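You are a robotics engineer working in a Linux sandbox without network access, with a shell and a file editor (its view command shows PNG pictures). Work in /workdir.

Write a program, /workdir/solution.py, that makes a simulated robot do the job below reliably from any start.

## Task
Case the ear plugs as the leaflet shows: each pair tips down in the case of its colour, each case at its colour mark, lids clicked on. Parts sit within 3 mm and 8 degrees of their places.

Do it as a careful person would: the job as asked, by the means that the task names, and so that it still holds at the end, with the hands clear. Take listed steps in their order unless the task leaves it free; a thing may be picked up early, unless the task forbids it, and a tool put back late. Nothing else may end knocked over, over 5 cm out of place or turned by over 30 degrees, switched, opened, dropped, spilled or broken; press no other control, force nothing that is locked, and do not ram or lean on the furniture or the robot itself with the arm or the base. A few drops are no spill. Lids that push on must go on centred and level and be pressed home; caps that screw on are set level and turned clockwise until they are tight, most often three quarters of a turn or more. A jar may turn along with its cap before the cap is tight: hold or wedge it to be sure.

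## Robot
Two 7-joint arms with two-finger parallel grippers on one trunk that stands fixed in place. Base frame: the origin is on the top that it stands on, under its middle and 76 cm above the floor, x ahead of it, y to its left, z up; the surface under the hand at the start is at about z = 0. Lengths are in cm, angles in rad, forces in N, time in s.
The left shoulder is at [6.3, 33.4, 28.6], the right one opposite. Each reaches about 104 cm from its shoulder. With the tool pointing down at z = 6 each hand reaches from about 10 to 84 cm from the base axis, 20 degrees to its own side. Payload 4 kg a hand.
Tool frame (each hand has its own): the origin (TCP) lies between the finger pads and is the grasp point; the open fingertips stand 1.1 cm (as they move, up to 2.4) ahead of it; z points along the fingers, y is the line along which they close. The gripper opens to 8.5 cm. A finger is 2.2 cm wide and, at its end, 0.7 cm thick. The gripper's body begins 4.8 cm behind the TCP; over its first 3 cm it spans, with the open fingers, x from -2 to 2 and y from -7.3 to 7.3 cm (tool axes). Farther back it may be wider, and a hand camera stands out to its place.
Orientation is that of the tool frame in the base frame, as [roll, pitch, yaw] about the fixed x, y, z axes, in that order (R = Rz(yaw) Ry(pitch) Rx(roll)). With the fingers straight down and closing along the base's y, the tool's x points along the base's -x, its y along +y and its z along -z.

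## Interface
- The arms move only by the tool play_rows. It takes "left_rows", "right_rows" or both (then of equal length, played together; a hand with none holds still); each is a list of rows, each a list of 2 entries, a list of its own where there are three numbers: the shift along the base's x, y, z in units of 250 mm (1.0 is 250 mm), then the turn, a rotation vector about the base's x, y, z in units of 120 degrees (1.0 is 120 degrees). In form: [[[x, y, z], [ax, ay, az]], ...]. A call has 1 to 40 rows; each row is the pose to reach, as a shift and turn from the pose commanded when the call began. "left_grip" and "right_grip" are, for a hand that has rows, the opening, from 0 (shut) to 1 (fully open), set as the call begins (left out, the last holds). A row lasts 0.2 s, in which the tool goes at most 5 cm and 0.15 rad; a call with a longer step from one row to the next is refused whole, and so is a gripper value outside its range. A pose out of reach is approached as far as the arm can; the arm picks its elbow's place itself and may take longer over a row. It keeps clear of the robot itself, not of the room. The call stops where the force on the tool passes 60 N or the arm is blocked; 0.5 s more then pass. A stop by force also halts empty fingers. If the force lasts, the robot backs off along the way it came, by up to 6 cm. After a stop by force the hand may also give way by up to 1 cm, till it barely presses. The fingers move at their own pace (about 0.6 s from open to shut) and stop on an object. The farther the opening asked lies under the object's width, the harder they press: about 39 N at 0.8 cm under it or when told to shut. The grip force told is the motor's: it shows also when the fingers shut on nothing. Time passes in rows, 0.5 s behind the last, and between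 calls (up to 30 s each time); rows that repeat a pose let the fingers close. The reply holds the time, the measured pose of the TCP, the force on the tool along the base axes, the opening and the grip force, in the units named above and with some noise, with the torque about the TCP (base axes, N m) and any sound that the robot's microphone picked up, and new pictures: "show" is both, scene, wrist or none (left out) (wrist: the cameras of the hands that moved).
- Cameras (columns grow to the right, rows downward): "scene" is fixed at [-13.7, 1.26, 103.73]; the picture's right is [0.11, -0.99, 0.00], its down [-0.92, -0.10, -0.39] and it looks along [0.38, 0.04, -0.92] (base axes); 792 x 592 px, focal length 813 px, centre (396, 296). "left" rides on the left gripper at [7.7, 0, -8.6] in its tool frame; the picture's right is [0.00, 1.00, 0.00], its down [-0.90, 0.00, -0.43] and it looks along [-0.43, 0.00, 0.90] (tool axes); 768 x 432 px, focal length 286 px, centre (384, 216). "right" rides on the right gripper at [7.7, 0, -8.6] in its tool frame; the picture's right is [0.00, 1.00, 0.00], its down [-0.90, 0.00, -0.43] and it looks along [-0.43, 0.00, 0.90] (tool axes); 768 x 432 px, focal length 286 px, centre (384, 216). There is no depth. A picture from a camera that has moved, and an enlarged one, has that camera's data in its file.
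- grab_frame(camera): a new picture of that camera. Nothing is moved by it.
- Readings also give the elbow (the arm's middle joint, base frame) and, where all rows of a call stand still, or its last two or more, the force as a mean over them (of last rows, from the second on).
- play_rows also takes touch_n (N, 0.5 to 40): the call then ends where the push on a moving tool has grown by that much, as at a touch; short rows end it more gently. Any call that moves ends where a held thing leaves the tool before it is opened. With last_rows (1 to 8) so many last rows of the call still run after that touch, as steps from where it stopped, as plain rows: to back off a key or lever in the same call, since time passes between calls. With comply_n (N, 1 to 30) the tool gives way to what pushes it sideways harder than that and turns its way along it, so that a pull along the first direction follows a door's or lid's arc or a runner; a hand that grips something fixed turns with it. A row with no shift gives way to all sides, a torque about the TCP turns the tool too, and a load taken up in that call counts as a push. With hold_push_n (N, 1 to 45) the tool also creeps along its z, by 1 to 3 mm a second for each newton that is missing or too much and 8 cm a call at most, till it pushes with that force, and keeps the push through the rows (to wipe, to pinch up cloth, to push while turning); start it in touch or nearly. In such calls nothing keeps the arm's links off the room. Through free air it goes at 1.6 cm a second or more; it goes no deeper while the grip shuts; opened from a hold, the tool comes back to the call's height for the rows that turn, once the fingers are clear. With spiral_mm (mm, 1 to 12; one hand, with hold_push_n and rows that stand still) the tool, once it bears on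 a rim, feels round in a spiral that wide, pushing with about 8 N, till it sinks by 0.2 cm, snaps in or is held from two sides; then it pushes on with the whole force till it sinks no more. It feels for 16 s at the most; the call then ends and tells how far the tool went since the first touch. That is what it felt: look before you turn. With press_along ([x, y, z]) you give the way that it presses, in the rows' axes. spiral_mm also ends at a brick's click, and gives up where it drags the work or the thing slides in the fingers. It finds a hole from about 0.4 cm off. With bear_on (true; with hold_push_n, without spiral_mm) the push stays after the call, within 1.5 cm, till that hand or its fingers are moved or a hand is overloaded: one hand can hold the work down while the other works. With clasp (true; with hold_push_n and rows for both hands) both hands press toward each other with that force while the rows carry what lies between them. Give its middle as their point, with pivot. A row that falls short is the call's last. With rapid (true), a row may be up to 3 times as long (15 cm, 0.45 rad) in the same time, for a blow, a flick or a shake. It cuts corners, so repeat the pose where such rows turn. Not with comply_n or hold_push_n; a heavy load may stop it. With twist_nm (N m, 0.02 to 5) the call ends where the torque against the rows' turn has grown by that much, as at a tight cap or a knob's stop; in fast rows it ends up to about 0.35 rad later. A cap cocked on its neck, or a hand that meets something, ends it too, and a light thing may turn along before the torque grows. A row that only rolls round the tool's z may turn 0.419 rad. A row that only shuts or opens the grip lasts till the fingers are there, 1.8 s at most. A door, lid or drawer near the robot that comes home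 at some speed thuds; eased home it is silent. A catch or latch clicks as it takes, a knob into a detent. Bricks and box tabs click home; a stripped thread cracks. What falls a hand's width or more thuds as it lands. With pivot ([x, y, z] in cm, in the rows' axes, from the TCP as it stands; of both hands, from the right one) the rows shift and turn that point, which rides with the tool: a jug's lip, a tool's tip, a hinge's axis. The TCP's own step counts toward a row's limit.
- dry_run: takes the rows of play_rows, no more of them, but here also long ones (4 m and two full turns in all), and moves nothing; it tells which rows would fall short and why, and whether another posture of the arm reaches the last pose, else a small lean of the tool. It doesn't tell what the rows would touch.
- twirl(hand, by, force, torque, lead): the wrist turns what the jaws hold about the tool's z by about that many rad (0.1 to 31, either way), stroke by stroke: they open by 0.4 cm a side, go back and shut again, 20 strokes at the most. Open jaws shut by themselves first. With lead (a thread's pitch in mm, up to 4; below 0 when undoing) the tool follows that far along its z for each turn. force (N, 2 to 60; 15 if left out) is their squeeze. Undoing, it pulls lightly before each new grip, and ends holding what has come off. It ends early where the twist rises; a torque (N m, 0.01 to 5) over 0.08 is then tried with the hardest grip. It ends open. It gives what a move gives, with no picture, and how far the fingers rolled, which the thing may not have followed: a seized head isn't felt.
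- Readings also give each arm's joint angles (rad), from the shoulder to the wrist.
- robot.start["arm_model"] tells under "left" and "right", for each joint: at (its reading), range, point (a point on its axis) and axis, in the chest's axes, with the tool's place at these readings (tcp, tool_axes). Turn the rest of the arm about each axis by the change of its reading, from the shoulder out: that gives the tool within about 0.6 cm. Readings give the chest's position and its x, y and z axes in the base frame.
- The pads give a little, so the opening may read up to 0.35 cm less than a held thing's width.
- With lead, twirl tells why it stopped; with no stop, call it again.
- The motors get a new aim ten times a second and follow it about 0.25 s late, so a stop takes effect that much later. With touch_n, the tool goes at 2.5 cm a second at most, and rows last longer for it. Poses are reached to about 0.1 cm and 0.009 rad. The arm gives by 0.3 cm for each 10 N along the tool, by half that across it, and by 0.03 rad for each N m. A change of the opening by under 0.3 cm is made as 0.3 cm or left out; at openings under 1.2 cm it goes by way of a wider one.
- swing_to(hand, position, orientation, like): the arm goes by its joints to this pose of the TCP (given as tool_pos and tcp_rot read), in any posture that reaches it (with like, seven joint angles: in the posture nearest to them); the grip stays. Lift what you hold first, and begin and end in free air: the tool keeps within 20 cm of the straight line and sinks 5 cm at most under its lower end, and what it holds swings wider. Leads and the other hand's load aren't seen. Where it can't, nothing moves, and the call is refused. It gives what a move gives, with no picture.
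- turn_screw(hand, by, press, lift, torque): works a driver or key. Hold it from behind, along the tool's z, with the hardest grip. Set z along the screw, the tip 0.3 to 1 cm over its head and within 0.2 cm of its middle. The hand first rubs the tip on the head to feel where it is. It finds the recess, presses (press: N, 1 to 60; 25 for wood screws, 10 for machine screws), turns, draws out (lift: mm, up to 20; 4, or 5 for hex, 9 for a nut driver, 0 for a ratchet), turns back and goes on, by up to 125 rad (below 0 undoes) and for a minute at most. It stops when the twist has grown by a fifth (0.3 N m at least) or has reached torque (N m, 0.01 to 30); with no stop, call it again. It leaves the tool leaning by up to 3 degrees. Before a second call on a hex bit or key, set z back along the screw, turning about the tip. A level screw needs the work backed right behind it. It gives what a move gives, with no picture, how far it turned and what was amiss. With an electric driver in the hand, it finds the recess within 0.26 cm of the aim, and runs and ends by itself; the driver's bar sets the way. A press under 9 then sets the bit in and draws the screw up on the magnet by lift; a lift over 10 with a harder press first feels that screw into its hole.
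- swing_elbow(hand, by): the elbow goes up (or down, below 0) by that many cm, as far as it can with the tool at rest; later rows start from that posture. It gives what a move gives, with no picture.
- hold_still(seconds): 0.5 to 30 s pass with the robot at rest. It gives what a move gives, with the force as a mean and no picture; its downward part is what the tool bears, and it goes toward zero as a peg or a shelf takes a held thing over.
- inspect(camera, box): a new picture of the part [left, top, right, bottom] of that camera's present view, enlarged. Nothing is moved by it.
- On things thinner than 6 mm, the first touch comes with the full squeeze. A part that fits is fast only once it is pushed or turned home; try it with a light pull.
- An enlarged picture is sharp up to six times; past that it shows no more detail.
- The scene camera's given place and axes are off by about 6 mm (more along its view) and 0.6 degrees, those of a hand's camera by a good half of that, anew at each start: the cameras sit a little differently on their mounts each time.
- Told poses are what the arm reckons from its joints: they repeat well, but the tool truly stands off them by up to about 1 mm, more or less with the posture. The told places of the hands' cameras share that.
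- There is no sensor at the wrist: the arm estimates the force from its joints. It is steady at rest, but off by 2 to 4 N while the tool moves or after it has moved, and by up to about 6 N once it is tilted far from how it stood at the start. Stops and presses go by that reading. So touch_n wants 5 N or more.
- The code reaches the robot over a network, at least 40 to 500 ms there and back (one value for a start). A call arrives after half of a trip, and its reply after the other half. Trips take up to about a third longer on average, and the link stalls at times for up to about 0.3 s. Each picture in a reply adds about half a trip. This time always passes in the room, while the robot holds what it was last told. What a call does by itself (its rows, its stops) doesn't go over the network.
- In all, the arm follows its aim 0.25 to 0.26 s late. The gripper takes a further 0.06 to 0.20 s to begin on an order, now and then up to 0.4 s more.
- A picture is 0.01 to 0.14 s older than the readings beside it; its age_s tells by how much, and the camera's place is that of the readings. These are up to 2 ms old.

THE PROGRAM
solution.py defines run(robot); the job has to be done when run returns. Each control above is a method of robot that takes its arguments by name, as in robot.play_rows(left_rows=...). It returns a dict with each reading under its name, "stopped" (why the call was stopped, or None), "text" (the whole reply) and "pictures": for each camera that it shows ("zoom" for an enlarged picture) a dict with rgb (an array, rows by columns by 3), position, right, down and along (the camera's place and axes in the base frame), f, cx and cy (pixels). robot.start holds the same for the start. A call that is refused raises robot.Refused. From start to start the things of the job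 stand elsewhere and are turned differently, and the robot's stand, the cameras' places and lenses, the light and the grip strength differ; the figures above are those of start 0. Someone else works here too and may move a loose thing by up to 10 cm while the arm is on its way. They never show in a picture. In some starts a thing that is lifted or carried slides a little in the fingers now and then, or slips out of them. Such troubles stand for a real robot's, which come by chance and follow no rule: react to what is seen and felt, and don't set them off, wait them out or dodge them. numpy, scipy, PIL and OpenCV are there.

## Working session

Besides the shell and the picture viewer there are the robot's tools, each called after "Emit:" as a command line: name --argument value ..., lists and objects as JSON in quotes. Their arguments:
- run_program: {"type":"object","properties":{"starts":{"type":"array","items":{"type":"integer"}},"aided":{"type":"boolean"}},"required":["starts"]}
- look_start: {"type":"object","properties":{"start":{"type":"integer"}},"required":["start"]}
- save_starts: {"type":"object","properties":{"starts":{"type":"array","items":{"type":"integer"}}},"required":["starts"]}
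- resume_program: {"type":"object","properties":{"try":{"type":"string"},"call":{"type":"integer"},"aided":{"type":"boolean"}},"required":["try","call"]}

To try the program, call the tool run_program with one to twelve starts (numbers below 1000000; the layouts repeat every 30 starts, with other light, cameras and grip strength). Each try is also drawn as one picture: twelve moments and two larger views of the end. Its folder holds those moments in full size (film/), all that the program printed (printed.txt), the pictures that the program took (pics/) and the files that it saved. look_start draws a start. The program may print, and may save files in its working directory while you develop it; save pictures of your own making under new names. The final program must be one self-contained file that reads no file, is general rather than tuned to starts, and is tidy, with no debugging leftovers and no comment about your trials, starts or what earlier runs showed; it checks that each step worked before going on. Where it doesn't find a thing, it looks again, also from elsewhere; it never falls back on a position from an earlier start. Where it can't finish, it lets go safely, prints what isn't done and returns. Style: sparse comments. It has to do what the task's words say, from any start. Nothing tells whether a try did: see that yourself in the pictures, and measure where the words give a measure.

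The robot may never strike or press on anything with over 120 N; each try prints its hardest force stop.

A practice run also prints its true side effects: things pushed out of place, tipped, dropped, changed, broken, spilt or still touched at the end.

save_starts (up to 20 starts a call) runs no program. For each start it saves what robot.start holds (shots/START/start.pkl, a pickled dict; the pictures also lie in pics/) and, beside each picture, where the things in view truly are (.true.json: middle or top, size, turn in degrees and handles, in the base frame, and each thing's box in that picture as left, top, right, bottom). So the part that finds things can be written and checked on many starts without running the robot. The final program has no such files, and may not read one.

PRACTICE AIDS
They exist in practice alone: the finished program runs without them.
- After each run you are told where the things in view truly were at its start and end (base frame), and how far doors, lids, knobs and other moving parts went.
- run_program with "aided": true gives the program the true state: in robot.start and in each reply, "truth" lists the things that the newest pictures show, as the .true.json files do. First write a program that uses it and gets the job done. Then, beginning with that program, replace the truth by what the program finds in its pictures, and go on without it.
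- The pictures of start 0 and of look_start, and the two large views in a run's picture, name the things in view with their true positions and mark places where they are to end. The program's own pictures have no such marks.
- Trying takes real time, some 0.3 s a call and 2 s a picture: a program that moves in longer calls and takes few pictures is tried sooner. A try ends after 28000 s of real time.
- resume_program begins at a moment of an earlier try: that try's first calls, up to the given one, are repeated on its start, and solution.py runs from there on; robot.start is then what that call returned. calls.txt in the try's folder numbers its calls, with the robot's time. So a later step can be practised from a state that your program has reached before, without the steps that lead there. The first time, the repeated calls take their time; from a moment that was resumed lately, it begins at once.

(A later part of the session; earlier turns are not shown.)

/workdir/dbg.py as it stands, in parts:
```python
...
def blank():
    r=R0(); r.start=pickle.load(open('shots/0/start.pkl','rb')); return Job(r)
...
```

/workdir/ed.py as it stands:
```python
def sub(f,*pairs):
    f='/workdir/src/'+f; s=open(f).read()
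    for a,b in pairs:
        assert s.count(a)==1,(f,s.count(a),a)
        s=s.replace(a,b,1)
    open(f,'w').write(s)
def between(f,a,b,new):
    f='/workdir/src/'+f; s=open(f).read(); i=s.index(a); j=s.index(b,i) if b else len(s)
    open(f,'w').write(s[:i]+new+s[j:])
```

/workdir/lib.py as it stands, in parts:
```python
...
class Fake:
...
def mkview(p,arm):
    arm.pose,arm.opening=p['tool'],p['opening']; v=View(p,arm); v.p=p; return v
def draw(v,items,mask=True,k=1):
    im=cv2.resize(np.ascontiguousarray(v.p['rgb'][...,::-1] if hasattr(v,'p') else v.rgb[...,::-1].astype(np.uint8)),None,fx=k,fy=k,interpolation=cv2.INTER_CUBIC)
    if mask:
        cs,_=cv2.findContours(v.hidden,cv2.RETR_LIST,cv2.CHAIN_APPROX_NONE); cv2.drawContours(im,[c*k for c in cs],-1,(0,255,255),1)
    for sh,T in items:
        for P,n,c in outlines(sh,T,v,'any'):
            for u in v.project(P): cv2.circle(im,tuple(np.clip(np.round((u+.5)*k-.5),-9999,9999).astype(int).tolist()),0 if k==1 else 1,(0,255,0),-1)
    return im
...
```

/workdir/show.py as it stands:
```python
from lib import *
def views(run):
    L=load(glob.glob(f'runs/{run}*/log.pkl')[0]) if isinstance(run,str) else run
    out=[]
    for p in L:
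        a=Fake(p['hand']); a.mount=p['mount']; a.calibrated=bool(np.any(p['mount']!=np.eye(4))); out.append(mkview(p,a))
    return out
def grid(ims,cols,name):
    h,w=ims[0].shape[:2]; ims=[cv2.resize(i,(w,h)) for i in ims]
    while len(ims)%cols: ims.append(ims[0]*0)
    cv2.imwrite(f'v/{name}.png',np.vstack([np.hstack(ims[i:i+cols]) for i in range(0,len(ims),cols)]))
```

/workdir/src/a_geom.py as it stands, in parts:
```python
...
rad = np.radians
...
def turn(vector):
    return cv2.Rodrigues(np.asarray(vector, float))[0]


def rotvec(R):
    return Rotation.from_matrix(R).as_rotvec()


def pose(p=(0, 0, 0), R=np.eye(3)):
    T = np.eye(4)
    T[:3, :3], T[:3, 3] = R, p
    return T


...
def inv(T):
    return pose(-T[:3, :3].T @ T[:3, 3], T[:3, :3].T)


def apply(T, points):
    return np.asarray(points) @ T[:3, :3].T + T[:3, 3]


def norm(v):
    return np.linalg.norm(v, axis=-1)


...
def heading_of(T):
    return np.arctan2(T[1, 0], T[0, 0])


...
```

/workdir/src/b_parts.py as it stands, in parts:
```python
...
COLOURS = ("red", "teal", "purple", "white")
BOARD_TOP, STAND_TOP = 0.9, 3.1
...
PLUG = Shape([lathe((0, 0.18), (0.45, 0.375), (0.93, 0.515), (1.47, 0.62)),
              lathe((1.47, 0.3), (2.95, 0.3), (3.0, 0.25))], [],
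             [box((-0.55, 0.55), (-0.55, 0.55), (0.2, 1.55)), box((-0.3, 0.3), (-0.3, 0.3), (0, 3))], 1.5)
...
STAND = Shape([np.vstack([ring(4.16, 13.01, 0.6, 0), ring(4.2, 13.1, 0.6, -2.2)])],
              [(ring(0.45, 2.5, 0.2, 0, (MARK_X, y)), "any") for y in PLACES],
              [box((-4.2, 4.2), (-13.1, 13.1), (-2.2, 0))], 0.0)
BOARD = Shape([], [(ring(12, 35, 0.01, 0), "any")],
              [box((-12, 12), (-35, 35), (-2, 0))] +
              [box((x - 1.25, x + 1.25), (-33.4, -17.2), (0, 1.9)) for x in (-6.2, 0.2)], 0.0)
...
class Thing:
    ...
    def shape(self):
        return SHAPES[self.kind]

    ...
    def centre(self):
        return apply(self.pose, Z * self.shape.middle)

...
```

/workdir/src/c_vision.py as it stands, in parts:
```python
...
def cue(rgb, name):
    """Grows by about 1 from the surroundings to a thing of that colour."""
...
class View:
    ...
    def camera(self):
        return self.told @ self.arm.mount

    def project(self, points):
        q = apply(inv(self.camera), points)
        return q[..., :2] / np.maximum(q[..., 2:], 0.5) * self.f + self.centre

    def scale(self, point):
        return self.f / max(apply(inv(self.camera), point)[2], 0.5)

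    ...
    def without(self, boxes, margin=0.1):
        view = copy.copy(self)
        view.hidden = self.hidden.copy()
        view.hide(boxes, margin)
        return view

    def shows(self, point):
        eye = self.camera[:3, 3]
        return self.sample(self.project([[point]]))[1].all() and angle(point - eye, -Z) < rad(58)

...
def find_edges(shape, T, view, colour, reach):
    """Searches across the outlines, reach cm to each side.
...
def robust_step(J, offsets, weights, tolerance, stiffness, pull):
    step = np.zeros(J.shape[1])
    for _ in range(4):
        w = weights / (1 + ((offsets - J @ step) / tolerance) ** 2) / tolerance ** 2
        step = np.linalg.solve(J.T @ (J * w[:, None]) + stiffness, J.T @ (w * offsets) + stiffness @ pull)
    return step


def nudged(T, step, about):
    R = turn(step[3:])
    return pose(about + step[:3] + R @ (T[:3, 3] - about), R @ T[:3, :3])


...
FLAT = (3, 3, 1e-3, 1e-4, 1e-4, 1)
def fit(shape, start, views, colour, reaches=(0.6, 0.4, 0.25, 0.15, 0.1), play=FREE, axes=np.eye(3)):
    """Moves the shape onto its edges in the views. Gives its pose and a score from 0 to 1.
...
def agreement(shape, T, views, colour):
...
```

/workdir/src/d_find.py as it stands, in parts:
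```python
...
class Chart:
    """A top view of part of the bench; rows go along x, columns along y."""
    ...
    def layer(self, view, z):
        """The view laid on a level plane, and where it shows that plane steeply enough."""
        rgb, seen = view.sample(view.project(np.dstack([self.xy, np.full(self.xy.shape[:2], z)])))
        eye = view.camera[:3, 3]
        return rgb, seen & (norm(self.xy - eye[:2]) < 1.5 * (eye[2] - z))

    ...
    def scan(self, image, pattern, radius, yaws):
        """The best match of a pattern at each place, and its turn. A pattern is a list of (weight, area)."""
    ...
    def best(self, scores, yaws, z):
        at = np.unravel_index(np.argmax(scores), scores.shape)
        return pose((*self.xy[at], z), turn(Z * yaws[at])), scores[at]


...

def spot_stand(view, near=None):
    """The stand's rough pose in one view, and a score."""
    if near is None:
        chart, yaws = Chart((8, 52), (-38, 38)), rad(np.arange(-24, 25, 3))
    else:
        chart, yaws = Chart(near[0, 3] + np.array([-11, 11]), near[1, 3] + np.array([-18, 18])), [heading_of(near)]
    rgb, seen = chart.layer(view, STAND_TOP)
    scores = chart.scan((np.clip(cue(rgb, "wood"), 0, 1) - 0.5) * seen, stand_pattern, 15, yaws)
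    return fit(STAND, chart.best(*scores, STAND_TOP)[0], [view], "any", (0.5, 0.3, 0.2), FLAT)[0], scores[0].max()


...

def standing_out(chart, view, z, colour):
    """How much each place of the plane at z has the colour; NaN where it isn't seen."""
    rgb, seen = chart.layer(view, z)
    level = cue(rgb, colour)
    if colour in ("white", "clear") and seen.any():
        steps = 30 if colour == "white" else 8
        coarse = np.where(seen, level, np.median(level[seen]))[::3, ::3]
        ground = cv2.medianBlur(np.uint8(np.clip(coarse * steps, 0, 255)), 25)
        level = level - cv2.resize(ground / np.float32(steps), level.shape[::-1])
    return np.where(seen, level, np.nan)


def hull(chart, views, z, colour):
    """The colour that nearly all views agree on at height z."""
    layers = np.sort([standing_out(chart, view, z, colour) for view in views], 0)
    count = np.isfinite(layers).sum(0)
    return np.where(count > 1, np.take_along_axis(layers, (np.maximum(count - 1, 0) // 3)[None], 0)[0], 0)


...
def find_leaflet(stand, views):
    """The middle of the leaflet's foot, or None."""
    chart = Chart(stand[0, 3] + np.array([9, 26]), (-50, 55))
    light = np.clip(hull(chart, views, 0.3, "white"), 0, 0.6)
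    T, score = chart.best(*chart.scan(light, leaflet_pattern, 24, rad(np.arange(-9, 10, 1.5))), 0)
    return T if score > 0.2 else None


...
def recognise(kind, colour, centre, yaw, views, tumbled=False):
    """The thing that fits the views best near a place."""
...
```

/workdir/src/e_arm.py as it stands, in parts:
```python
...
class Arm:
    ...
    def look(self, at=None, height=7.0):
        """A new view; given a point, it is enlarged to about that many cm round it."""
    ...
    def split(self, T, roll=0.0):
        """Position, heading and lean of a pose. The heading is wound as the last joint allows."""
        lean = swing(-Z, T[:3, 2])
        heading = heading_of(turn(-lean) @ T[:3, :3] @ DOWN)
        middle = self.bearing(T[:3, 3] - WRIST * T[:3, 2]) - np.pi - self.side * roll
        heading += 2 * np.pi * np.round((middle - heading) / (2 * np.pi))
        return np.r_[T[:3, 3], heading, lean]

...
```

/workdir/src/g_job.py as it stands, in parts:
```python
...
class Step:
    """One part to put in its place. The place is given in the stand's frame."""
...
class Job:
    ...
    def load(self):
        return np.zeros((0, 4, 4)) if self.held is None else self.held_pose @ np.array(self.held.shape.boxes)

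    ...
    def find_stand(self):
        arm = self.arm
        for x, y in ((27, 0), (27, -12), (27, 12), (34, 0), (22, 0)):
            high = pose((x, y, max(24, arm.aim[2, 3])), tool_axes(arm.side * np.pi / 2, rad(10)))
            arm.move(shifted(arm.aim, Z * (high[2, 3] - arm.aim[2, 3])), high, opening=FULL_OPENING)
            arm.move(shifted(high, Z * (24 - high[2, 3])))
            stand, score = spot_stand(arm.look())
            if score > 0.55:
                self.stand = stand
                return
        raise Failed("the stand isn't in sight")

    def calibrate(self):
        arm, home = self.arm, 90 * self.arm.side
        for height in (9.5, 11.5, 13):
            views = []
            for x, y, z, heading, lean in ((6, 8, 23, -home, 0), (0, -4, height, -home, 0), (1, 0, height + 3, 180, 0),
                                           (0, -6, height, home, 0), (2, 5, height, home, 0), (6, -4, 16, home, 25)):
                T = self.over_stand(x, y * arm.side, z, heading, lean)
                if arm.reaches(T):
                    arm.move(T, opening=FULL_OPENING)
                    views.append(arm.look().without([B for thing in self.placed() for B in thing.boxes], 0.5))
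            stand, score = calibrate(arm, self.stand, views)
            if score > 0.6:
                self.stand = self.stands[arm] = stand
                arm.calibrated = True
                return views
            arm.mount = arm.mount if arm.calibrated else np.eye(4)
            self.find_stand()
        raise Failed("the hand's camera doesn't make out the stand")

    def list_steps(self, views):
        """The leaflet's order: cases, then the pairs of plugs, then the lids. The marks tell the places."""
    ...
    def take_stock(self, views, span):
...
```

View /workdir/v/s8.png

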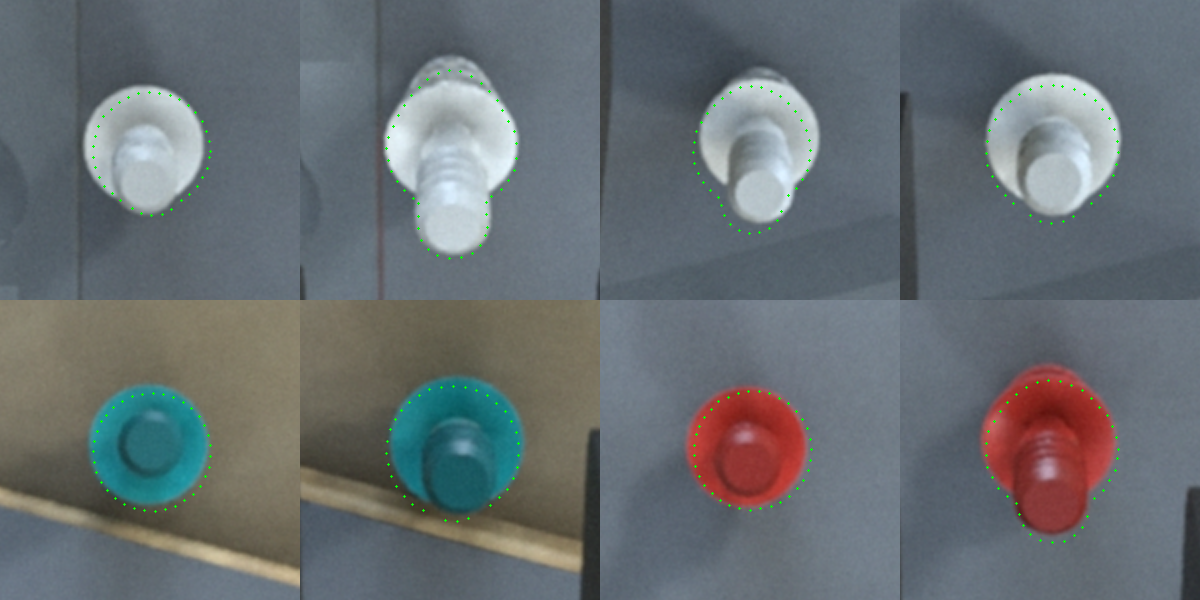

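```bash
cd /workdir && cat > t10.py <<'E'
from dbg import *
V=views('026_start8'); vs=V[41:49]
ims=[]
for c,col in (((35,-20.6,2.4),'red'),((32.7,-28.2,2.6),'purple'),((24.3,-28.6,2.4),'white')):
    c=np.array(c); w=[v for v in vs if v.shows(c)]
    T,s=fit(PLUG,pose(c-Z*1.5),w,col); print(col,s)
    for v in w[:5]:
        _,sl,o,st,sh=find_edges(PLUG,T,v,col,0.12)
        print('  ',round(v.scale(c),1),'off',np.percentile(o,[10,50,90]).round(1),'str',np.percentile(st,[10,50,90]).round(1),'nopeak',np.mean(st==0).round(2))
        u=v.project(c).astype(int); k=6; im=draw(v,[(PLUG,T)],False,k); im=np.pad(im,((150,150),(150,150),(0,0)))[k*u[1]:k*u[1]+300,k*u[0]:k*u[0]+300]; ims.append(im)
    while len(ims)%5: ims.append(ims[0]*0)
grid(ims,5,'s8')
E
python3 t10.py
```

```text
red 0.37479328404855683
   11.6 off [-1.6 -1.3  0.5] str [0.  0.7 1. ] nopeak 0.46
   11.6 off [-1.6 -0.5  0.4] str [0. 1. 1.] nopeak 0.17
   11.7 off [-1.6 -0.4  1.1] str [0. 1. 1.] nopeak 0.17
   11.7 off [-1.6 -1.6 -1.4] str [0. 0. 0.] nopeak 0.96
purple 0.401731380249359
   11.7 off [-1.6 -0.8  0.7] str [0.  0.8 1. ] nopeak 0.37
   11.8 off [-1.4 -0.5  0.5] str [1. 1. 1.] nopeak 0.06
   11.7 off [-1.6 -0.2  0.8] str [0. 1. 1.] nopeak 0.2
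   11.8 off [-1.6 -1.4  1. ] str [0. 0. 1.] nopeak 0.63
   11.7 off [-1.6 -1.6  0.5] str [0.  0.  0.3] nopeak 0.73
white 0.47454821386718193
   11.6 off [-1.4 -0.1  0.6] str [0. 1. 1.] nopeak 0.3
   11.7 off [-1.3  0.1  0.9] str [0.1 1.  1. ] nopeak 0.14
   11.6 off [-1.4 -0.2  1.3] str [0. 1. 1.] nopeak 0.17
   11.7 off [-1.6 -1.6 -1.1] str [0. 0. 0.] nopeak 0.89
```

View /workdir/v/s8.png

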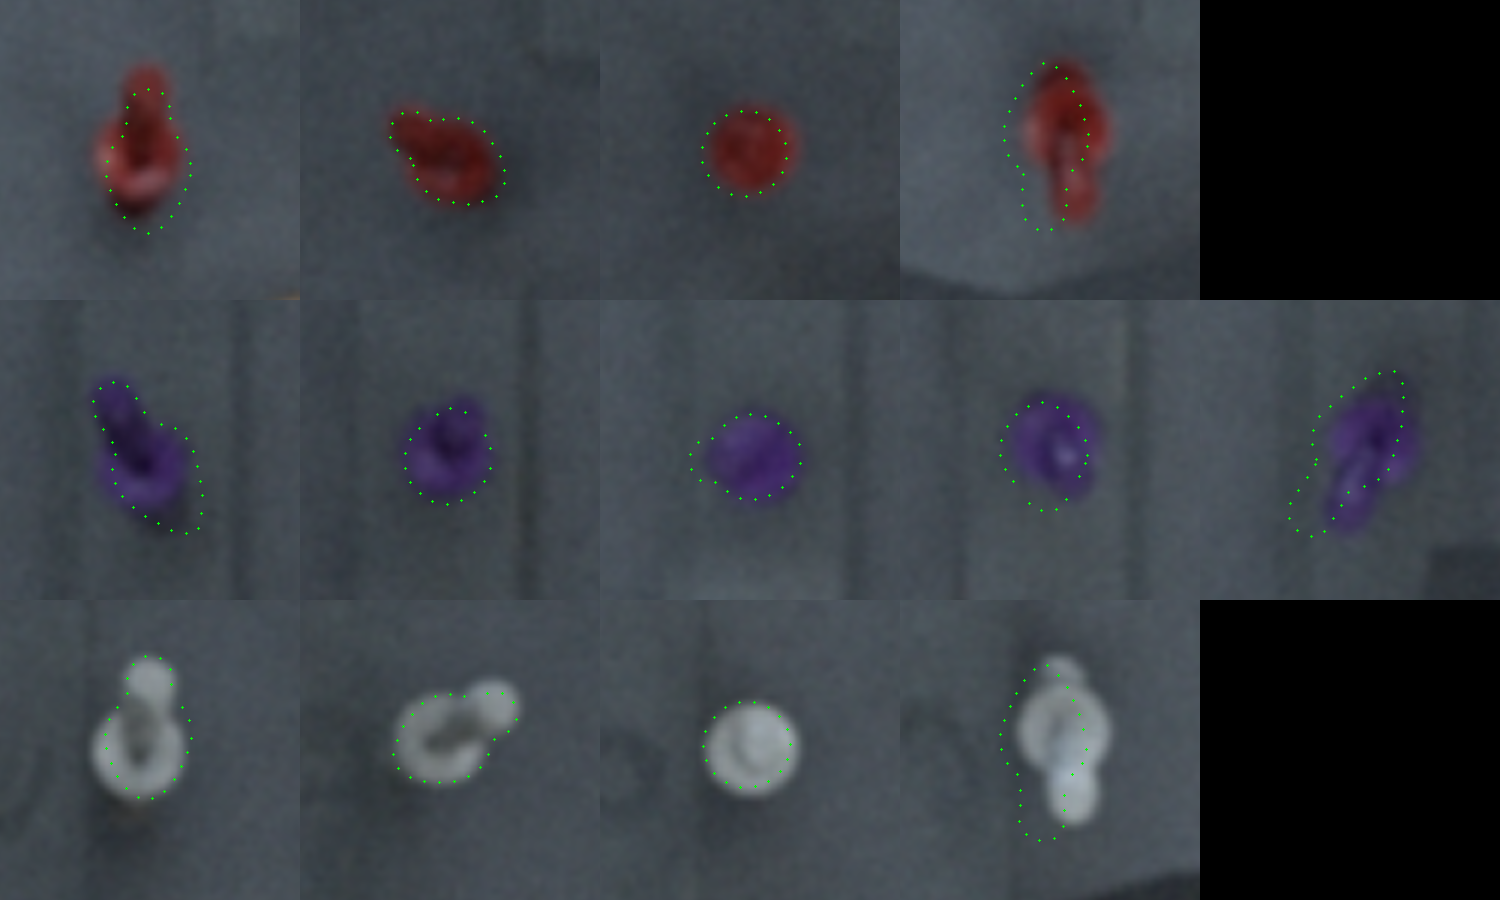

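```bash
cd /workdir && cat > t10.py <<'E'
from dbg import *
V=views('026_start8')
for k in (7,41,55,63): print(k,V[k].p['hand'],np.degrees(heading_of(V[k].p['stand'])).round(2),V[k].p['stand'][:3,3].round(2))
print([t for t in V[36].p['truth'] if 'stand' in t['name'] or 'holder' in t['name']][:1])
vs=V[35:41]
for v in vs: print(v.tool[:3,3].round(1),spot_stand(v,V[34].p['stand'])[1].round(2),np.degrees(heading_of(spot_stand(v,V[34].p['stand'])[0])).round(2),spot_stand(v,V[34].p['stand'])[0][:2,3].round(2))
arm=Fake('left')
for v in vs: v.arm=arm
vs=[v.without([B for t in v.p['placed'] for B in Thing(*t).boxes],0.5) for v in vs]
S,s=calibrate(arm,V[34].p['stand'],vs); print(S[:3,3],np.degrees(heading_of(S)),s,arm.mount[:3,3],rotvec(arm.mount[:3,:3]))
grid([draw(v,[(STAND,S)],True) for v in vs],2,'s8')
E
python3 t10.py
```

```text
7 right -0.02 [29.29 -5.03  3.1 ]
41 left 0.69 [29.26 -4.98  3.1 ]
55 right -0.04 [29.3  -5.05  3.11]
63 left 0.69 [29.26 -4.98  3.1 ]
[]
[35.3  3.  23. ] 0.71 -0.24 [29.42 -5.23]
[29.3 -9.   9.4] 0.56 -0.09 [ 29.48 -11.16]
[30.3 -5.  12.5] 0.55 -0.21 [29.24 -5.17]
[ 29.4 -11.    9.6] 0.66 -0.05 [29.16 -5.01]
[31.3  0.   9.5] 0.49 -0.06 [29.19 -5.05]
[35.4 -9.  16.1] 0.4 -0.01 [29.05 -5.07]
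[29.25984656 -4.97569824  3.10096827] 0.6863408840958432 0.8987332796236285 [-0.11664978  0.13468617  0.13308864] [ 0.00852872 -0.00294656 -0.01675923]
```

View /workdir/v/s8.png

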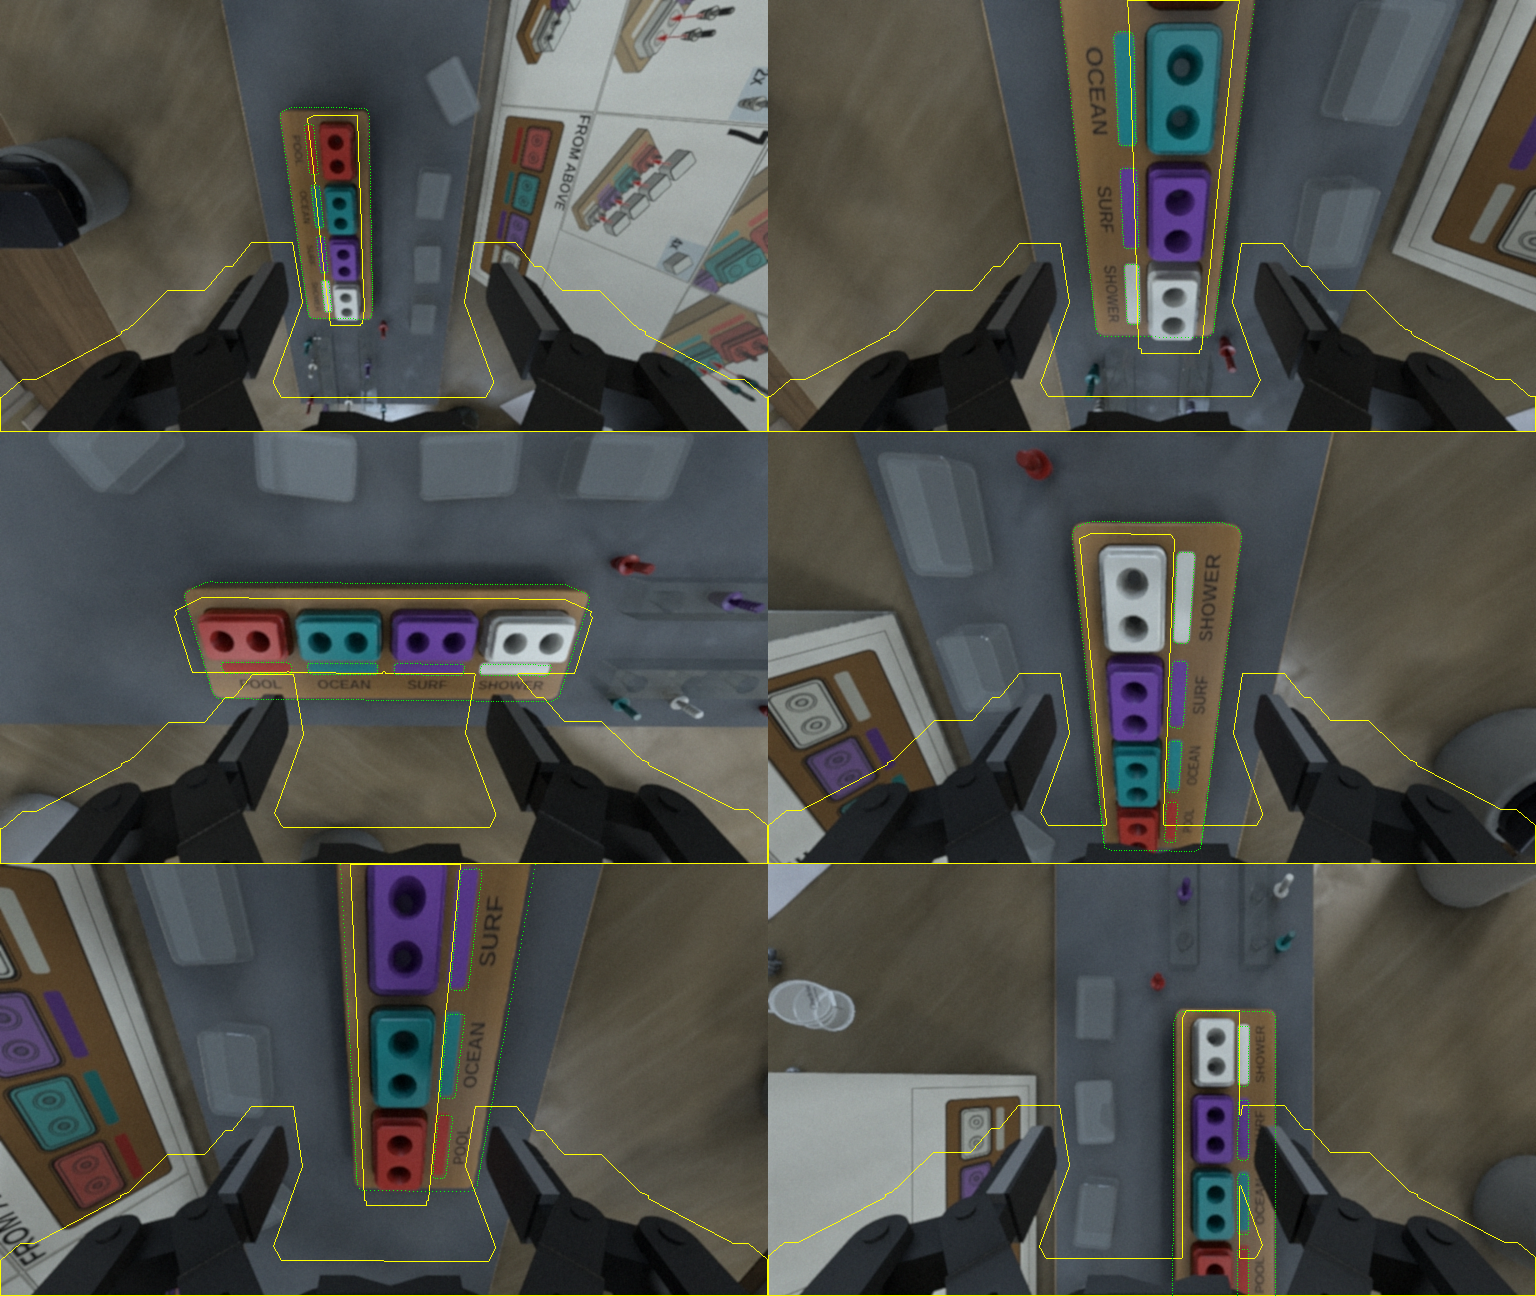

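```bash
cd /workdir && ls -d runs/*/log.pkl | tr '\n' ' '; cat > t10.py <<'E'
from dbg import *
from multiprocessing import Pool
cv2.setNumThreads(1)
def calibrate2(arm, stand, views):
    mount, give = arm.mount, 1e-3 if arm.calibrated else 1
    stiffness = np.diag(1 / np.square(np.r_[FLAT, np.repeat([0.5, 0.02], 3) * give]))
    spots = [spot_stand(view, stand) for view in views]
    stand = max(spots, key=lambda a: sum(score for T, score in spots if norm((T - a[0])[:3, 3]) < 1.2) + 0.1 * a[1])[0]
    own = [fit(STAND, stand, [view], "any", (0.7, 0.5, 0.3, 0.2), FLAT)[0] for view in views]
    for k, reach in enumerate((0.4, 0.4, 0.3, 0.2, 0.15, 0.1, 0.1)):
        parts = []
        for view, near in zip(views, own):
            near = stand if k else near
            points, slopes, offsets, strengths, _ = find_edges(STAND, near, view, "any", reach)
            offsets += (slopes * (points - apply(stand @ inv(near), points))).sum(1)
            R, eye = view.camera[:3, :3], view.camera[:3, 3]
            parts.append(np.c_[slopes, np.cross(points - stand[:3, 3], slopes), -slopes @ R,
                               -np.cross(points - eye, slopes) @ R, offsets, strengths])
        parts = np.vstack(parts)
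        back = inv(arm.mount) @ mount
        pull = np.r_[np.zeros(6), back[:3, 3], rotvec(back[:3, :3])]
        tolerance = 5 * reach if k else 8
        step = robust_step(parts[:, :12], parts[:, 12], parts[:, 13], tolerance, stiffness, pull)
        stand = nudged(stand, step[:6], stand[:3, 3])
        arm.mount = arm.mount @ pose(step[6:9], turn(step[9:]))
    return stand, agreement(STAND, stand, views, "any"), min(agreement(STAND, stand, [v], "any") for v in views)
def one(f):
    L=load(f); out=[]
    for hand in('right','left'):
        ks=[k for k,p in enumerate(L) if p['hand']==hand and p['name']=='calibrate'][:6]
        if len(ks)<6 or L[ks[0]].get('stand') is None: continue
        sv=[k for k in range(ks[-1]+1,min(len(L),ks[-1]+9)) if L[k]['name']=='survey']
        s=f"{f[5:16]} {hand[0]}"
        for fn,kk in ((calibrate,ks),(calibrate2,ks),(calibrate2,ks+sv[:5])):
            arm=Fake(hand); vs=[mkview(L[k],arm).without([B for t in L[k]['placed'] for B in Thing(*t).boxes],0.5) for k in kk]
            r=fn(arm,L[ks[0]]['stand'],vs); s+=f" | {np.degrees(heading_of(r[0])):5.2f} {r[0][0,3]:.2f} {r[0][1,3]:5.2f} "+' '.join(f'{x:.2f}' for x in r[1:])
        out.append(s)
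    return out
fs=[f for f in sorted(glob.glob('runs/02*/log.pkl'))]
with Pool(8) as p:
    for o in p.map(one,fs): print('\n'.join(o))
E
nproc; time python3 t10.py
```

```text
runs/005_start0/log.pkl runs/006_start0/log.pkl runs/007_start0/log.pkl runs/008_start0/log.pkl runs/009_start14/log.pkl runs/009_start17/log.pkl runs/010_start12/log.pkl runs/010_start15/log.pkl runs/010_start18/log.pkl runs/010_start23/log.pkl runs/010_start27/log.pkl runs/010_start28/log.pkl runs/010_start4/log.pkl runs/010_start7/log.pkl runs/012_start4/log.pkl runs/013_start0/log.pkl runs/014_start0/log.pkl runs/015_start0/log.pkl runs/016_start0/log.pkl runs/017_start12/log.pkl runs/017_start15/log.pkl runs/017_start7/log.pkl runs/018_start12/log.pkl runs/018_start15/log.pkl runs/018_start17/log.pkl runs/018_start7/log.pkl runs/019_start12/log.pkl runs/019_start14/log.pkl runs/019_start15/log.pkl runs/019_start17/log.pkl runs/019_start23/log.pkl runs/019_start27/log.pkl runs/022_start12/log.pkl runs/022_start14/log.pkl runs/022_start15/log.pkl runs/022_start17/log.pkl runs/022_start27/log.pkl runs/026_start14/log.pkl runs/026_start18/log.pkl runs/026_start27/log.pkl runs/026_start28/log.pkl runs/026_start4/log.pkl runs/026_start8/log.pkl 2
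022_start12 r |  0.15 24.22  5.04 0.92 |  0.26 24.67  5.49 0.67 0.48 |  0.20 24.67  5.49 0.60 0.00
022_start12 l |  0.30 24.31  4.71 0.93 | -0.05 24.34  4.69 0.90 0.67 | -0.03 24.33  4.69 0.83 0.00
022_start14 r |  0.19 29.27  0.03 0.88 |  0.08 28.81 -0.39 0.57 0.31 |  0.00 28.81 -0.39 0.50 0.00
022_start15 r |  0.04 24.27 -4.93 0.94 | -0.81 24.64 -4.58 0.64 0.37 | -0.65 24.65 -4.54 0.59 0.00
022_start15 l | -0.03 24.26 -4.96 0.92 | -0.24 24.27 -5.00 0.92 0.82 | -0.24 24.27 -4.99 0.87 0.00
022_start17 r |  0.06 24.33  5.06 0.93 |  0.12 24.78  5.51 0.65 0.36 |  0.10 24.78  5.50 0.58 0.00
022_start17 l |  0.20 24.29  5.08 0.91 |  2.83 24.06  5.20 0.62 0.21 |  0.23 24.22  5.08 0.64 0.00
022_start27 r |  0.07 24.24 -4.91 0.90 |  0.07 24.24 -4.91 0.90 0.83 |  0.02 24.24 -4.91 0.85 0.00
022_start27 l |  0.19 24.29 -4.90 0.90 |  0.14 24.29 -4.92 0.90 0.87 |  0.10 24.29 -4.92 0.88 0.00
026_start14 r |  0.28 29.27  0.02 0.89 |  0.22 28.82 -0.39 0.58 0.34 |  0.08 29.69 -0.34 0.68 0.37
026_start14 l |  0.32 29.19 -0.00 0.92 | -0.22 29.23 -0.02 0.89 0.64 | -0.15 29.22 -0.01 0.82 0.11
026_start18 r |  0.11 24.36 -4.95 0.87 |  0.10 24.36 -4.95 0.87 0.79 |  0.12 24.36 -4.96 0.81 0.34
026_start18 l |  0.37 24.35 -4.91 0.91 | -0.03 23.92 -4.91 0.59 0.36 | -0.03 23.92 -4.91 0.59 0.36
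026_start27 r |  0.08 24.26 -4.92 0.90 |  0.11 24.26 -4.91 0.89 0.79 |  0.11 24.26 -4.91 0.83 0.17
026_start27 l |  0.04 24.29 -4.91 0.93 | -0.19 24.30 -4.92 0.92 0.83 | -0.00 24.29 -4.93 0.87 0.30
026_start28 r |  0.12 24.33  0.05 0.88 |  0.12 24.33  0.06 0.88 0.79 |  0.06 24.33  0.06 0.84 0.50
026_start28 l | -0.10 24.27  0.08 0.90 | -0.10 24.27  0.08 0.90 0.82 | -0.09 24.27  0.08 0.82 0.27
026_start4/ r |  0.21 24.28 -4.99 0.93 |  0.21 24.28 -4.99 0.93 0.88 |  0.11 24.28 -4.99 0.88 0.10
026_start4/ l | -0.14 24.36 -5.01 0.90 | -0.17 24.35 -5.01 0.90 0.84 | -0.16 24.35 -5.01 0.84 0.27
026_start8/ r | -0.02 29.29 -5.03 0.91 |  0.78 29.68 -4.69 0.61 0.36 |  0.12 29.70 -4.63 0.53 0.30
026_start8/ l |  0.69 29.26 -4.98 0.90 | -0.34 29.34 -5.10 0.82 0.48 | -0.16 29.32 -5.04 0.72 0.13
real	0m22.077s
user	0m39.645s
sys	0m2.329s
```

```bash
cd /workdir && cat > e1.py <<'E'
from ed import *
between('d_find.py','def spot_stand','def standing_out','''def spot_stand(views, chart, yaws):
    """The stand's rough pose in each view, close to the place that the views agree on; also a score."""
    scans = [chart.scan((np.clip(cue(rgb, "wood"), 0, 1) - 0.5) * seen, stand_pattern, 15, yaws)
             for rgb, seen in (chart.layer(view, STAND_TOP) for view in views)]
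    agreed, score = chart.best(sum(cv2.dilate(scores, np.ones((7, 7))) for scores, _ in scans), scans[0][1], STAND_TOP)
    near = norm(chart.xy - agreed[:2, 3]) < 2
    starts = [chart.best(np.where(near, scores, -1), turns, STAND_TOP)[0] for scores, turns in scans]
    return [fit(STAND, T, [view], "any", (0.5, 0.3, 0.2), FLAT)[0] for T, view in zip(starts, views)], score / len(views)


def calibrate(arm, stand, views):
    """Finds the stand's pose and, the first time, how the hand's camera sits on its mount."""
    mount, give = arm.mount, 1e-3 if arm.calibrated else 1
    stiffness = np.diag(1 / np.square(np.r_[FLAT, np.repeat([0.5, 0.02], 3) * give]))
    chart = Chart(stand[0, 3] + np.array([-11, 11]), stand[1, 3] + np.array([-22, 22]))
    spotted = spot_stand(views, chart, [heading_of(stand)])[0]
    stand = spotted[0]
    for k, reach in enumerate((0.4, 0.4, 0.3, 0.2, 0.15, 0.1, 0.1)):
        parts = []
        for view, near in zip(views, [stand] * len(views) if k else spotted):
            points, slopes, offsets, strengths, _ = find_edges(STAND, near, view, "any", reach)
            offsets += (slopes * (points - apply(stand @ inv(near), points))).sum(1)
            R, eye = view.camera[:3, :3], view.camera[:3, 3]
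            parts.append(np.c_[slopes, np.cross(points - stand[:3, 3], slopes), -slopes @ R,
                               -np.cross(points - eye, slopes) @ R, offsets, strengths])
        parts = np.vstack(parts)
        back = inv(arm.mount) @ mount
        pull = np.r_[np.zeros(6), back[:3, 3], rotvec(back[:3, :3])]
        tolerance = 5 * reach if k else 8
        step = robust_step(parts[:, :12], parts[:, 12], parts[:, 13], tolerance, stiffness, pull)
        stand = nudged(stand, step[:6], stand[:3, 3])
        arm.mount = arm.mount @ pose(step[6:9], turn(step[9:]))
    return stand, agreement(STAND, stand, views, "any")


''')
sub('g_job.py',('''            stand, score = spot_stand(arm.look())
''','''            (stand,), score = spot_stand([arm.look()], Chart((8, 52), (-38, 38)), rad(np.arange(-24, 25, 3)))
'''),('''(0, -6, height, home, 0), (2, 5, height, home, 0), (6, -4, 16, home, 25)):''','''(0, -6, height, home, 0), (2, 5, height, home, 0),
                                           (-3, 13, 16, home, 25), (6, -9, 16, home, 25)):'''))
E
cat ed.py; python3 e1.py; cat > t10.py <<'E'
from dbg import *
from multiprocessing import Pool
cv2.setNumThreads(1)
def one(f):
    L=load(f); out=[]
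    for hand in('right','left'):
        ks=[k for k,p in enumerate(L) if p['hand']==hand and p['name']=='calibrate'][:6]
        if len(ks)<6 or L[ks[0]].get('stand') is None: continue
        sv=[k for k in range(ks[-1]+1,min(len(L),ks[-1]+9)) if L[k]['name']=='survey']
        s=f"{f[5:16]} {hand[0]}"
        for fn,kk in ((calibrate,ks),(calibrate,ks[:5]+sv[:1]+sv[3:4])):
            arm=Fake(hand); vs=[mkview(L[k],arm).without([B for t in L[k]['placed'] for B in Thing(*t).boxes],0.5) for k in kk]
            r=fn(arm,L[ks[0]]['stand'],vs); s+=f" | {np.degrees(heading_of(r[0])):5.2f} {r[0][0,3]:.2f} {r[0][1,3]:5.2f} {r[1]:.2f} {min(agreement(STAND, r[0], [v], 'any') for v in vs):.2f}"
        out.append(s)
    return out
fs=[f for f in sorted(glob.glob('runs/02*/log.pkl'))]
with Pool(2) as p:
    for o in p.map(one,fs): print('\n'.join(o))
E
python3 t10.py
```

```text
def sub(f,*pairs):
    f='/workdir/src/'+f; s=open(f).read()
    for a,b in pairs:
        assert s.count(a)==1,(f,s.count(a),a)
        s=s.replace(a,b,1)
    open(f,'w').write(s)
def between(f,a,b,new):
    f='/workdir/src/'+f; s=open(f).read(); i=s.index(a); j=s.index(b,i) if b else len(s)
    open(f,'w').write(s[:i]+new+s[j:])
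022_start12 r |  0.16 24.22  5.04 0.92 0.80 |  0.15 24.22  5.03 0.91 0.55
022_start12 l | -0.05 24.34  4.69 0.90 0.67 |  0.00 24.34  4.70 0.84 0.54
022_start14 r |  0.20 29.27  0.03 0.87 0.74 |  0.09 29.26  0.02 0.86 0.62
022_start15 r |  0.07 24.27 -4.93 0.93 0.89 |  0.06 24.27 -4.94 0.91 0.64
022_start15 l | -0.24 24.27 -5.00 0.92 0.82 | -0.22 24.27 -4.98 0.87 0.48
022_start17 r |  0.10 24.33  5.07 0.89 0.63 |  0.07 24.33  5.06 0.89 0.58
022_start17 l | -0.08 24.31  5.07 0.89 0.81 | -0.05 24.31  5.07 0.90 0.51
022_start27 r |  0.07 24.24 -4.91 0.89 0.83 |  0.05 24.24 -4.91 0.87 0.44
022_start27 l |  0.14 24.29 -4.92 0.90 0.87 |  0.09 24.29 -4.91 0.88 0.59
026_start14 r |  0.31 29.27  0.02 0.86 0.74 |  0.19 29.26 -0.00 0.82 0.52
026_start14 l | -0.22 29.23 -0.02 0.89 0.64 | -0.15 29.22 -0.01 0.87 0.69
026_start18 r |  0.11 24.36 -4.95 0.87 0.79 |  0.07 24.36 -4.96 0.84 0.29
026_start18 l |  0.01 24.38 -4.92 0.88 0.74 |  0.08 24.38 -4.92 0.91 0.84
026_start27 r |  0.11 24.26 -4.91 0.89 0.79 |  0.10 24.26 -4.92 0.85 0.17
026_start27 l | -0.19 24.30 -4.92 0.92 0.83 | -0.05 24.30 -4.93 0.88 0.64
026_start28 r |  0.12 24.33  0.06 0.88 0.79 |  0.03 24.33  0.04 0.85 0.47
026_start28 l | -0.10 24.27  0.08 0.90 0.82 | -0.07 24.27  0.08 0.82 0.28
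026_start4/ r |  0.21 24.28 -4.99 0.93 0.88 |  0.18 24.28 -5.00 0.90 0.10
026_start4/ l | -0.17 24.35 -5.01 0.90 0.84 | -0.17 24.35 -5.01 0.88 0.79
026_start8/ r | -0.02 29.29 -5.03 0.91 0.77 | -0.04 29.29 -5.03 0.90 0.73
026_start8/ l | -0.34 29.34 -5.10 0.82 0.48 | -0.17 29.33 -5.03 0.77 0.60
```

```bash
cd /workdir && cat > t11.py <<'E'
from dbg import *
from multiprocessing import Pool
cv2.setNumThreads(1)
def one(f):
    L=load(f); out=[]
    for hand in('right','left'):
        ks=[k for k,p in enumerate(L) if p['hand']==hand and p['name']=='calibrate'][:6]
        if len(ks)<6 or L[ks[0]].get('stand') is None: continue
        sv=[]
        for k in range(ks[-1]+1,len(L)):
            if L[k]['name']!='survey' or L[k]['hand']!=hand: break
            sv.append(k)
        if len(sv)<5: continue
        sv=sv[:8]
        j=blank(); arm=Fake(hand); arm.side=1 if hand=='left' else -1
        cv=[mkview(L[k],arm).without([B for t in L[k]['placed'] for B in Thing(*t).boxes],0.5) for k in ks[:5]+sv[:1]+sv[3:4]]
        j.stand,sc=calibrate(arm,L[ks[0]]['stand'],cv); arm.calibrated=True
        j.list_steps([mkview(p,Fake('right')) for p in L[1:2]]) ; j.steps=[Step(s.kind,s.colour,s.case,s.place) for s in j.steps]
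        for s in j.steps: s.done=any(s.kind==a and norm((j.stand@s.place-T)[:3,3])<.7 for a,b,T in L[sv[0]]['placed'])
        vs=[mkview(L[k],arm) for k in sv]
        j.board = fit(BOARD, j.stand @ pose((3.2, 0, BOARD_TOP - STAND_TOP)), vs, "any", (1, 0.6, 0.3), FLAT)[0]
        j.leaflet=find_leaflet(j.stand,vs)
        span=np.sort(j.stand[1, 3] + arm.side * np.array([14, -52]))
        j.take_stock(vs,span)
        TR={tuple(np.round(t['centre'])):t for k in sv for t in L[k]['truth'] if t['name'] in NAMES.values()}.values()
        TR=[t for t in TR if span[0]+4<t['centre'][1]<span[1]-4 and t['centre'][2]<3.2]
        s=f"{f[5:16]} {hand[0]}: "; used=[]
        for t in sorted(TR,key=lambda t:t['name']):
            m=[th for th in j.loose if NAMES[th.kind]==t['name'] and norm(th.centre-t['centre'])<1]
            k=t['name'].split()[-1][0]
            if m: used.append(m[0]); s+=f"{k}{m[0].score*100:.0f}{'!' if min(abs(np.degrees(m[0].tilt)-t['tilt']),999)>20 else ''} "
            else: s+=f"MISS-{k}{np.round(t['centre']).astype(int).tolist()} "
        s+=' | FP '+' '.join(f"{th.colour[0]}{th.kind[0]}{th.score*100:.0f}{th.centre.round().astype(int).tolist()}" for th in j.loose if th not in used and span[0]+4<th.centre[1]<span[1]-4)
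        out.append(s)
    return out
fs=[f for f in sorted(glob.glob('runs/02[26]*/log.pkl')) if not ('022' in f and ('14' in f or '27' in f))]
with Pool(2) as p:
    for o in p.map(one,fs): print('\n'.join(o))
E
time python3 t11.py
```

```text
022_start12 r: c89 c89 c93 c93 l70 l86 MISS-l[38, 0, 2]  | FP cl46[24, 52, 3]
022_start12 l: MISS-l[35, 9, 2] l81 l84 p95 p93 p72 p90 p95 p79 p86 p94  | FP cl51[43, 5, 2] cl49[43, 0, 2]
022_start15 r: c85 c87 c85 c83 l92 l91 MISS-l[35, -9, 2]  | FP 
022_start15 l: MISS-l[35, -1, 2] l84 l77 p77 p78 p69 p82 p88 p90 MISS-p[17, -29, 2] MISS-p[31, -34, 2]  | FP wp46[41, -48, 1] cl54[42, -10, 2] cl53[42, -5, 2]
022_start17 r: c70 c76 c75 c69 l78 l91 l89!  | FP 
022_start17 l: l93 l96 l93 p81 p92 p76 p99 p83 p83 p83 p92  | FP cl54[42, 5, 2]
026_start14 r: c90 c84 c88 c81 l73 l82 l89  | FP cl50[24, 48, 2]
026_start14 l: l80 l76 l74 p82 p92 p84 p71 p83 p85 p70 p79  | FP 
026_start18 r: c79 c77 c77 c76 l81 l93 MISS-l[35, -9, 2]  | FP 
026_start27 r: c79 c78 c79 c79 l89 l89 l79  | FP wp45[46, -10, 2] cl49[24, 43, 2]
026_start27 l: l84 l75 l78 p76 p80 p78 p91 p84 p87 p87 p78  | FP 
026_start28 r: c96 c95 c94 c91 l84 l91 l86  | FP cl47[19, 48, 2]
026_start4/ r: c80 c84 c75 c81 l86 l79 l82  | FP 
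026_start4/ l: l85 l80 l86 p75 p79 p72 p84 p65 p91 p76 p81  | FP 
026_start8/ r: c89 c88 c87 c83 l83 l84 l80  | FP 
026_start8/ l: l76 l76 l73 p83 p90 p69 p91 p77 p86 p76 p74  | FP 
real	0m42.023s
user	1m12.369s
sys	0m1.182s
```

```bash
cd /workdir && grep stock runs/022_start15/out.txt | cut -c1-200 | head -4; cat > t9.py <<'E'
from dbg import *
L=load('runs/022_start15/log.pkl'); hand='left'
ks=[k for k,p in enumerate(L) if p['hand']==hand and p['name']=='calibrate'][:6]; sv=list(range(ks[-1]+1,ks[-1]+9)); sv=[k for k in sv if L[k]['name']=='survey']
arm=Fake(hand)
cv=[mkview(L[k],arm).without([B for t in L[k]['placed'] for B in Thing(*t).boxes],0.5) for k in ks[:5]+sv[:1]+sv[3:4]]
stand,sc=calibrate(arm,L[ks[0]]['stand'],cv); arm.calibrated=True
vs=[mkview(L[k],arm) for k in sv]; print(len(vs),arm.mount[:3,3],rotvec(arm.mount[:3,:3]),L[sv[0]]['mount'][:3,3],rotvec(L[sv[0]]['mount'][:3,:3]))
chart=Chart((7,stand[0,3]+27),np.sort(stand[1,3]+np.array([14,-52])))
seen={tuple(np.round(t['centre'],1).tolist()):t for v in vs for t in v.p['truth'] if t['name']=='sample ear plug'}
ims=[]
for c,t in seen.items():
    out=[]; i,jj=np.unravel_index(np.argmin(norm(chart.xy-c[:2])),chart.xy.shape[:2])
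    for col in COLOURS:
        out.append(max(chart.scan(np.clip(hull(chart,vs,z,col),0,1),plug_pattern,1.5,[0])[0][i-5:i+6,jj-5:jj+6].max() for z in (0.6,1.4,2.2)))
    col=COLOURS[int(np.argmax(out))]; c=np.array(c); w=[v for v in vs if v.shows(c)]
    th=recognise('plug',col,c,0,w)
    print(c,t['tilt'],np.round(out,2),col,round(th.score,2),(th.centre-c).round(2))
    if col=='white':
        for v in w[:5]:
            u=v.project(c).astype(int); k=5; im=draw(v,[(PLUG,th.pose)],False,k); im=np.pad(im,((150,150),(150,150),(0,0)))[k*u[1]:k*u[1]+300,k*u[0]:k*u[0]+300]; ims.append(im)
        while len(ims)%5: ims.append(ims[0]*0)
grid(ims,5,'s8')
E
python3 t9.py
```

```text
[42 52s] stock rc0.85 tc0.87 pc0.85 wc0.83 cl0.92 cl0.91 leaflet [17.2 17.3]
[93 113s] stock tc0.87 pc0.81 wc0.88 cl0.96 cl0.90 cl0.48 cl0.47 leaflet [17.2 17.3]
[206 257s] stock rp0.84 rp0.83 tp0.91 tp0.72 pp0.98 pp0.95 wp0.87 wp0.80 cl0.85 cl0.83 cl0.53 cl0.96 cl0.90 cl0.48 cl0.47 leaflet [17.3 17.4]
[304 390s] stock tp0.81 pp0.98 pp0.96 wp0.90 wp0.82 cl0.90 cl0.88 cl0.51 cl0.96 cl0.90 cl0.48 cl0.47 leaflet [17.3 17.4]
6 [ 0.06831017 -0.09005523  0.28013311] [ 0.00226008 -0.00018095  0.00226274] [ 0.07355949 -0.08916037  0.30272403] [ 0.00163438 -0.00073034 -0.00197655]
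[ 19.3 -32.3   2.4] 0 [ 0.96 -0.    0.    0.  ] red 0.77 [-0.04  0.   -0.  ]
[ 31.3 -25.    1.5] 79 [0.86 0.   0.   0.  ] red 0.79 [-0.07 -0.02 -0.  ]
[ 22.  -21.4   2.4] 0 [0.  0.8 0.  0. ] teal 0.69 [-0.04  0.07 -0.  ]
[ 28.5 -40.9   1.5] 0 [0.  0.8 0.  0. ] teal 0.83 [-0.09 -0.01 -0.  ]
[ 23.3 -37.    2.4] 0 [ 0.    0.    0.95 -0.  ] purple 0.87 [-0.07  0.01 -0.  ]
[ 32.4 -29.5   2.4] 0 [ 0. -0.  1.  0.] purple 0.9 [-0.04 -0.08 -0.  ]
[ 17.4 -28.9   2.4] 0 [0.   0.01 0.   0.53] white 0.74 [-0.04  0.02 -0.  ]
[ 31.3 -33.9   2.4] 0 [0.   0.   0.   0.48] white 0.8 [-0.07 -0.05 -0.  ]
```

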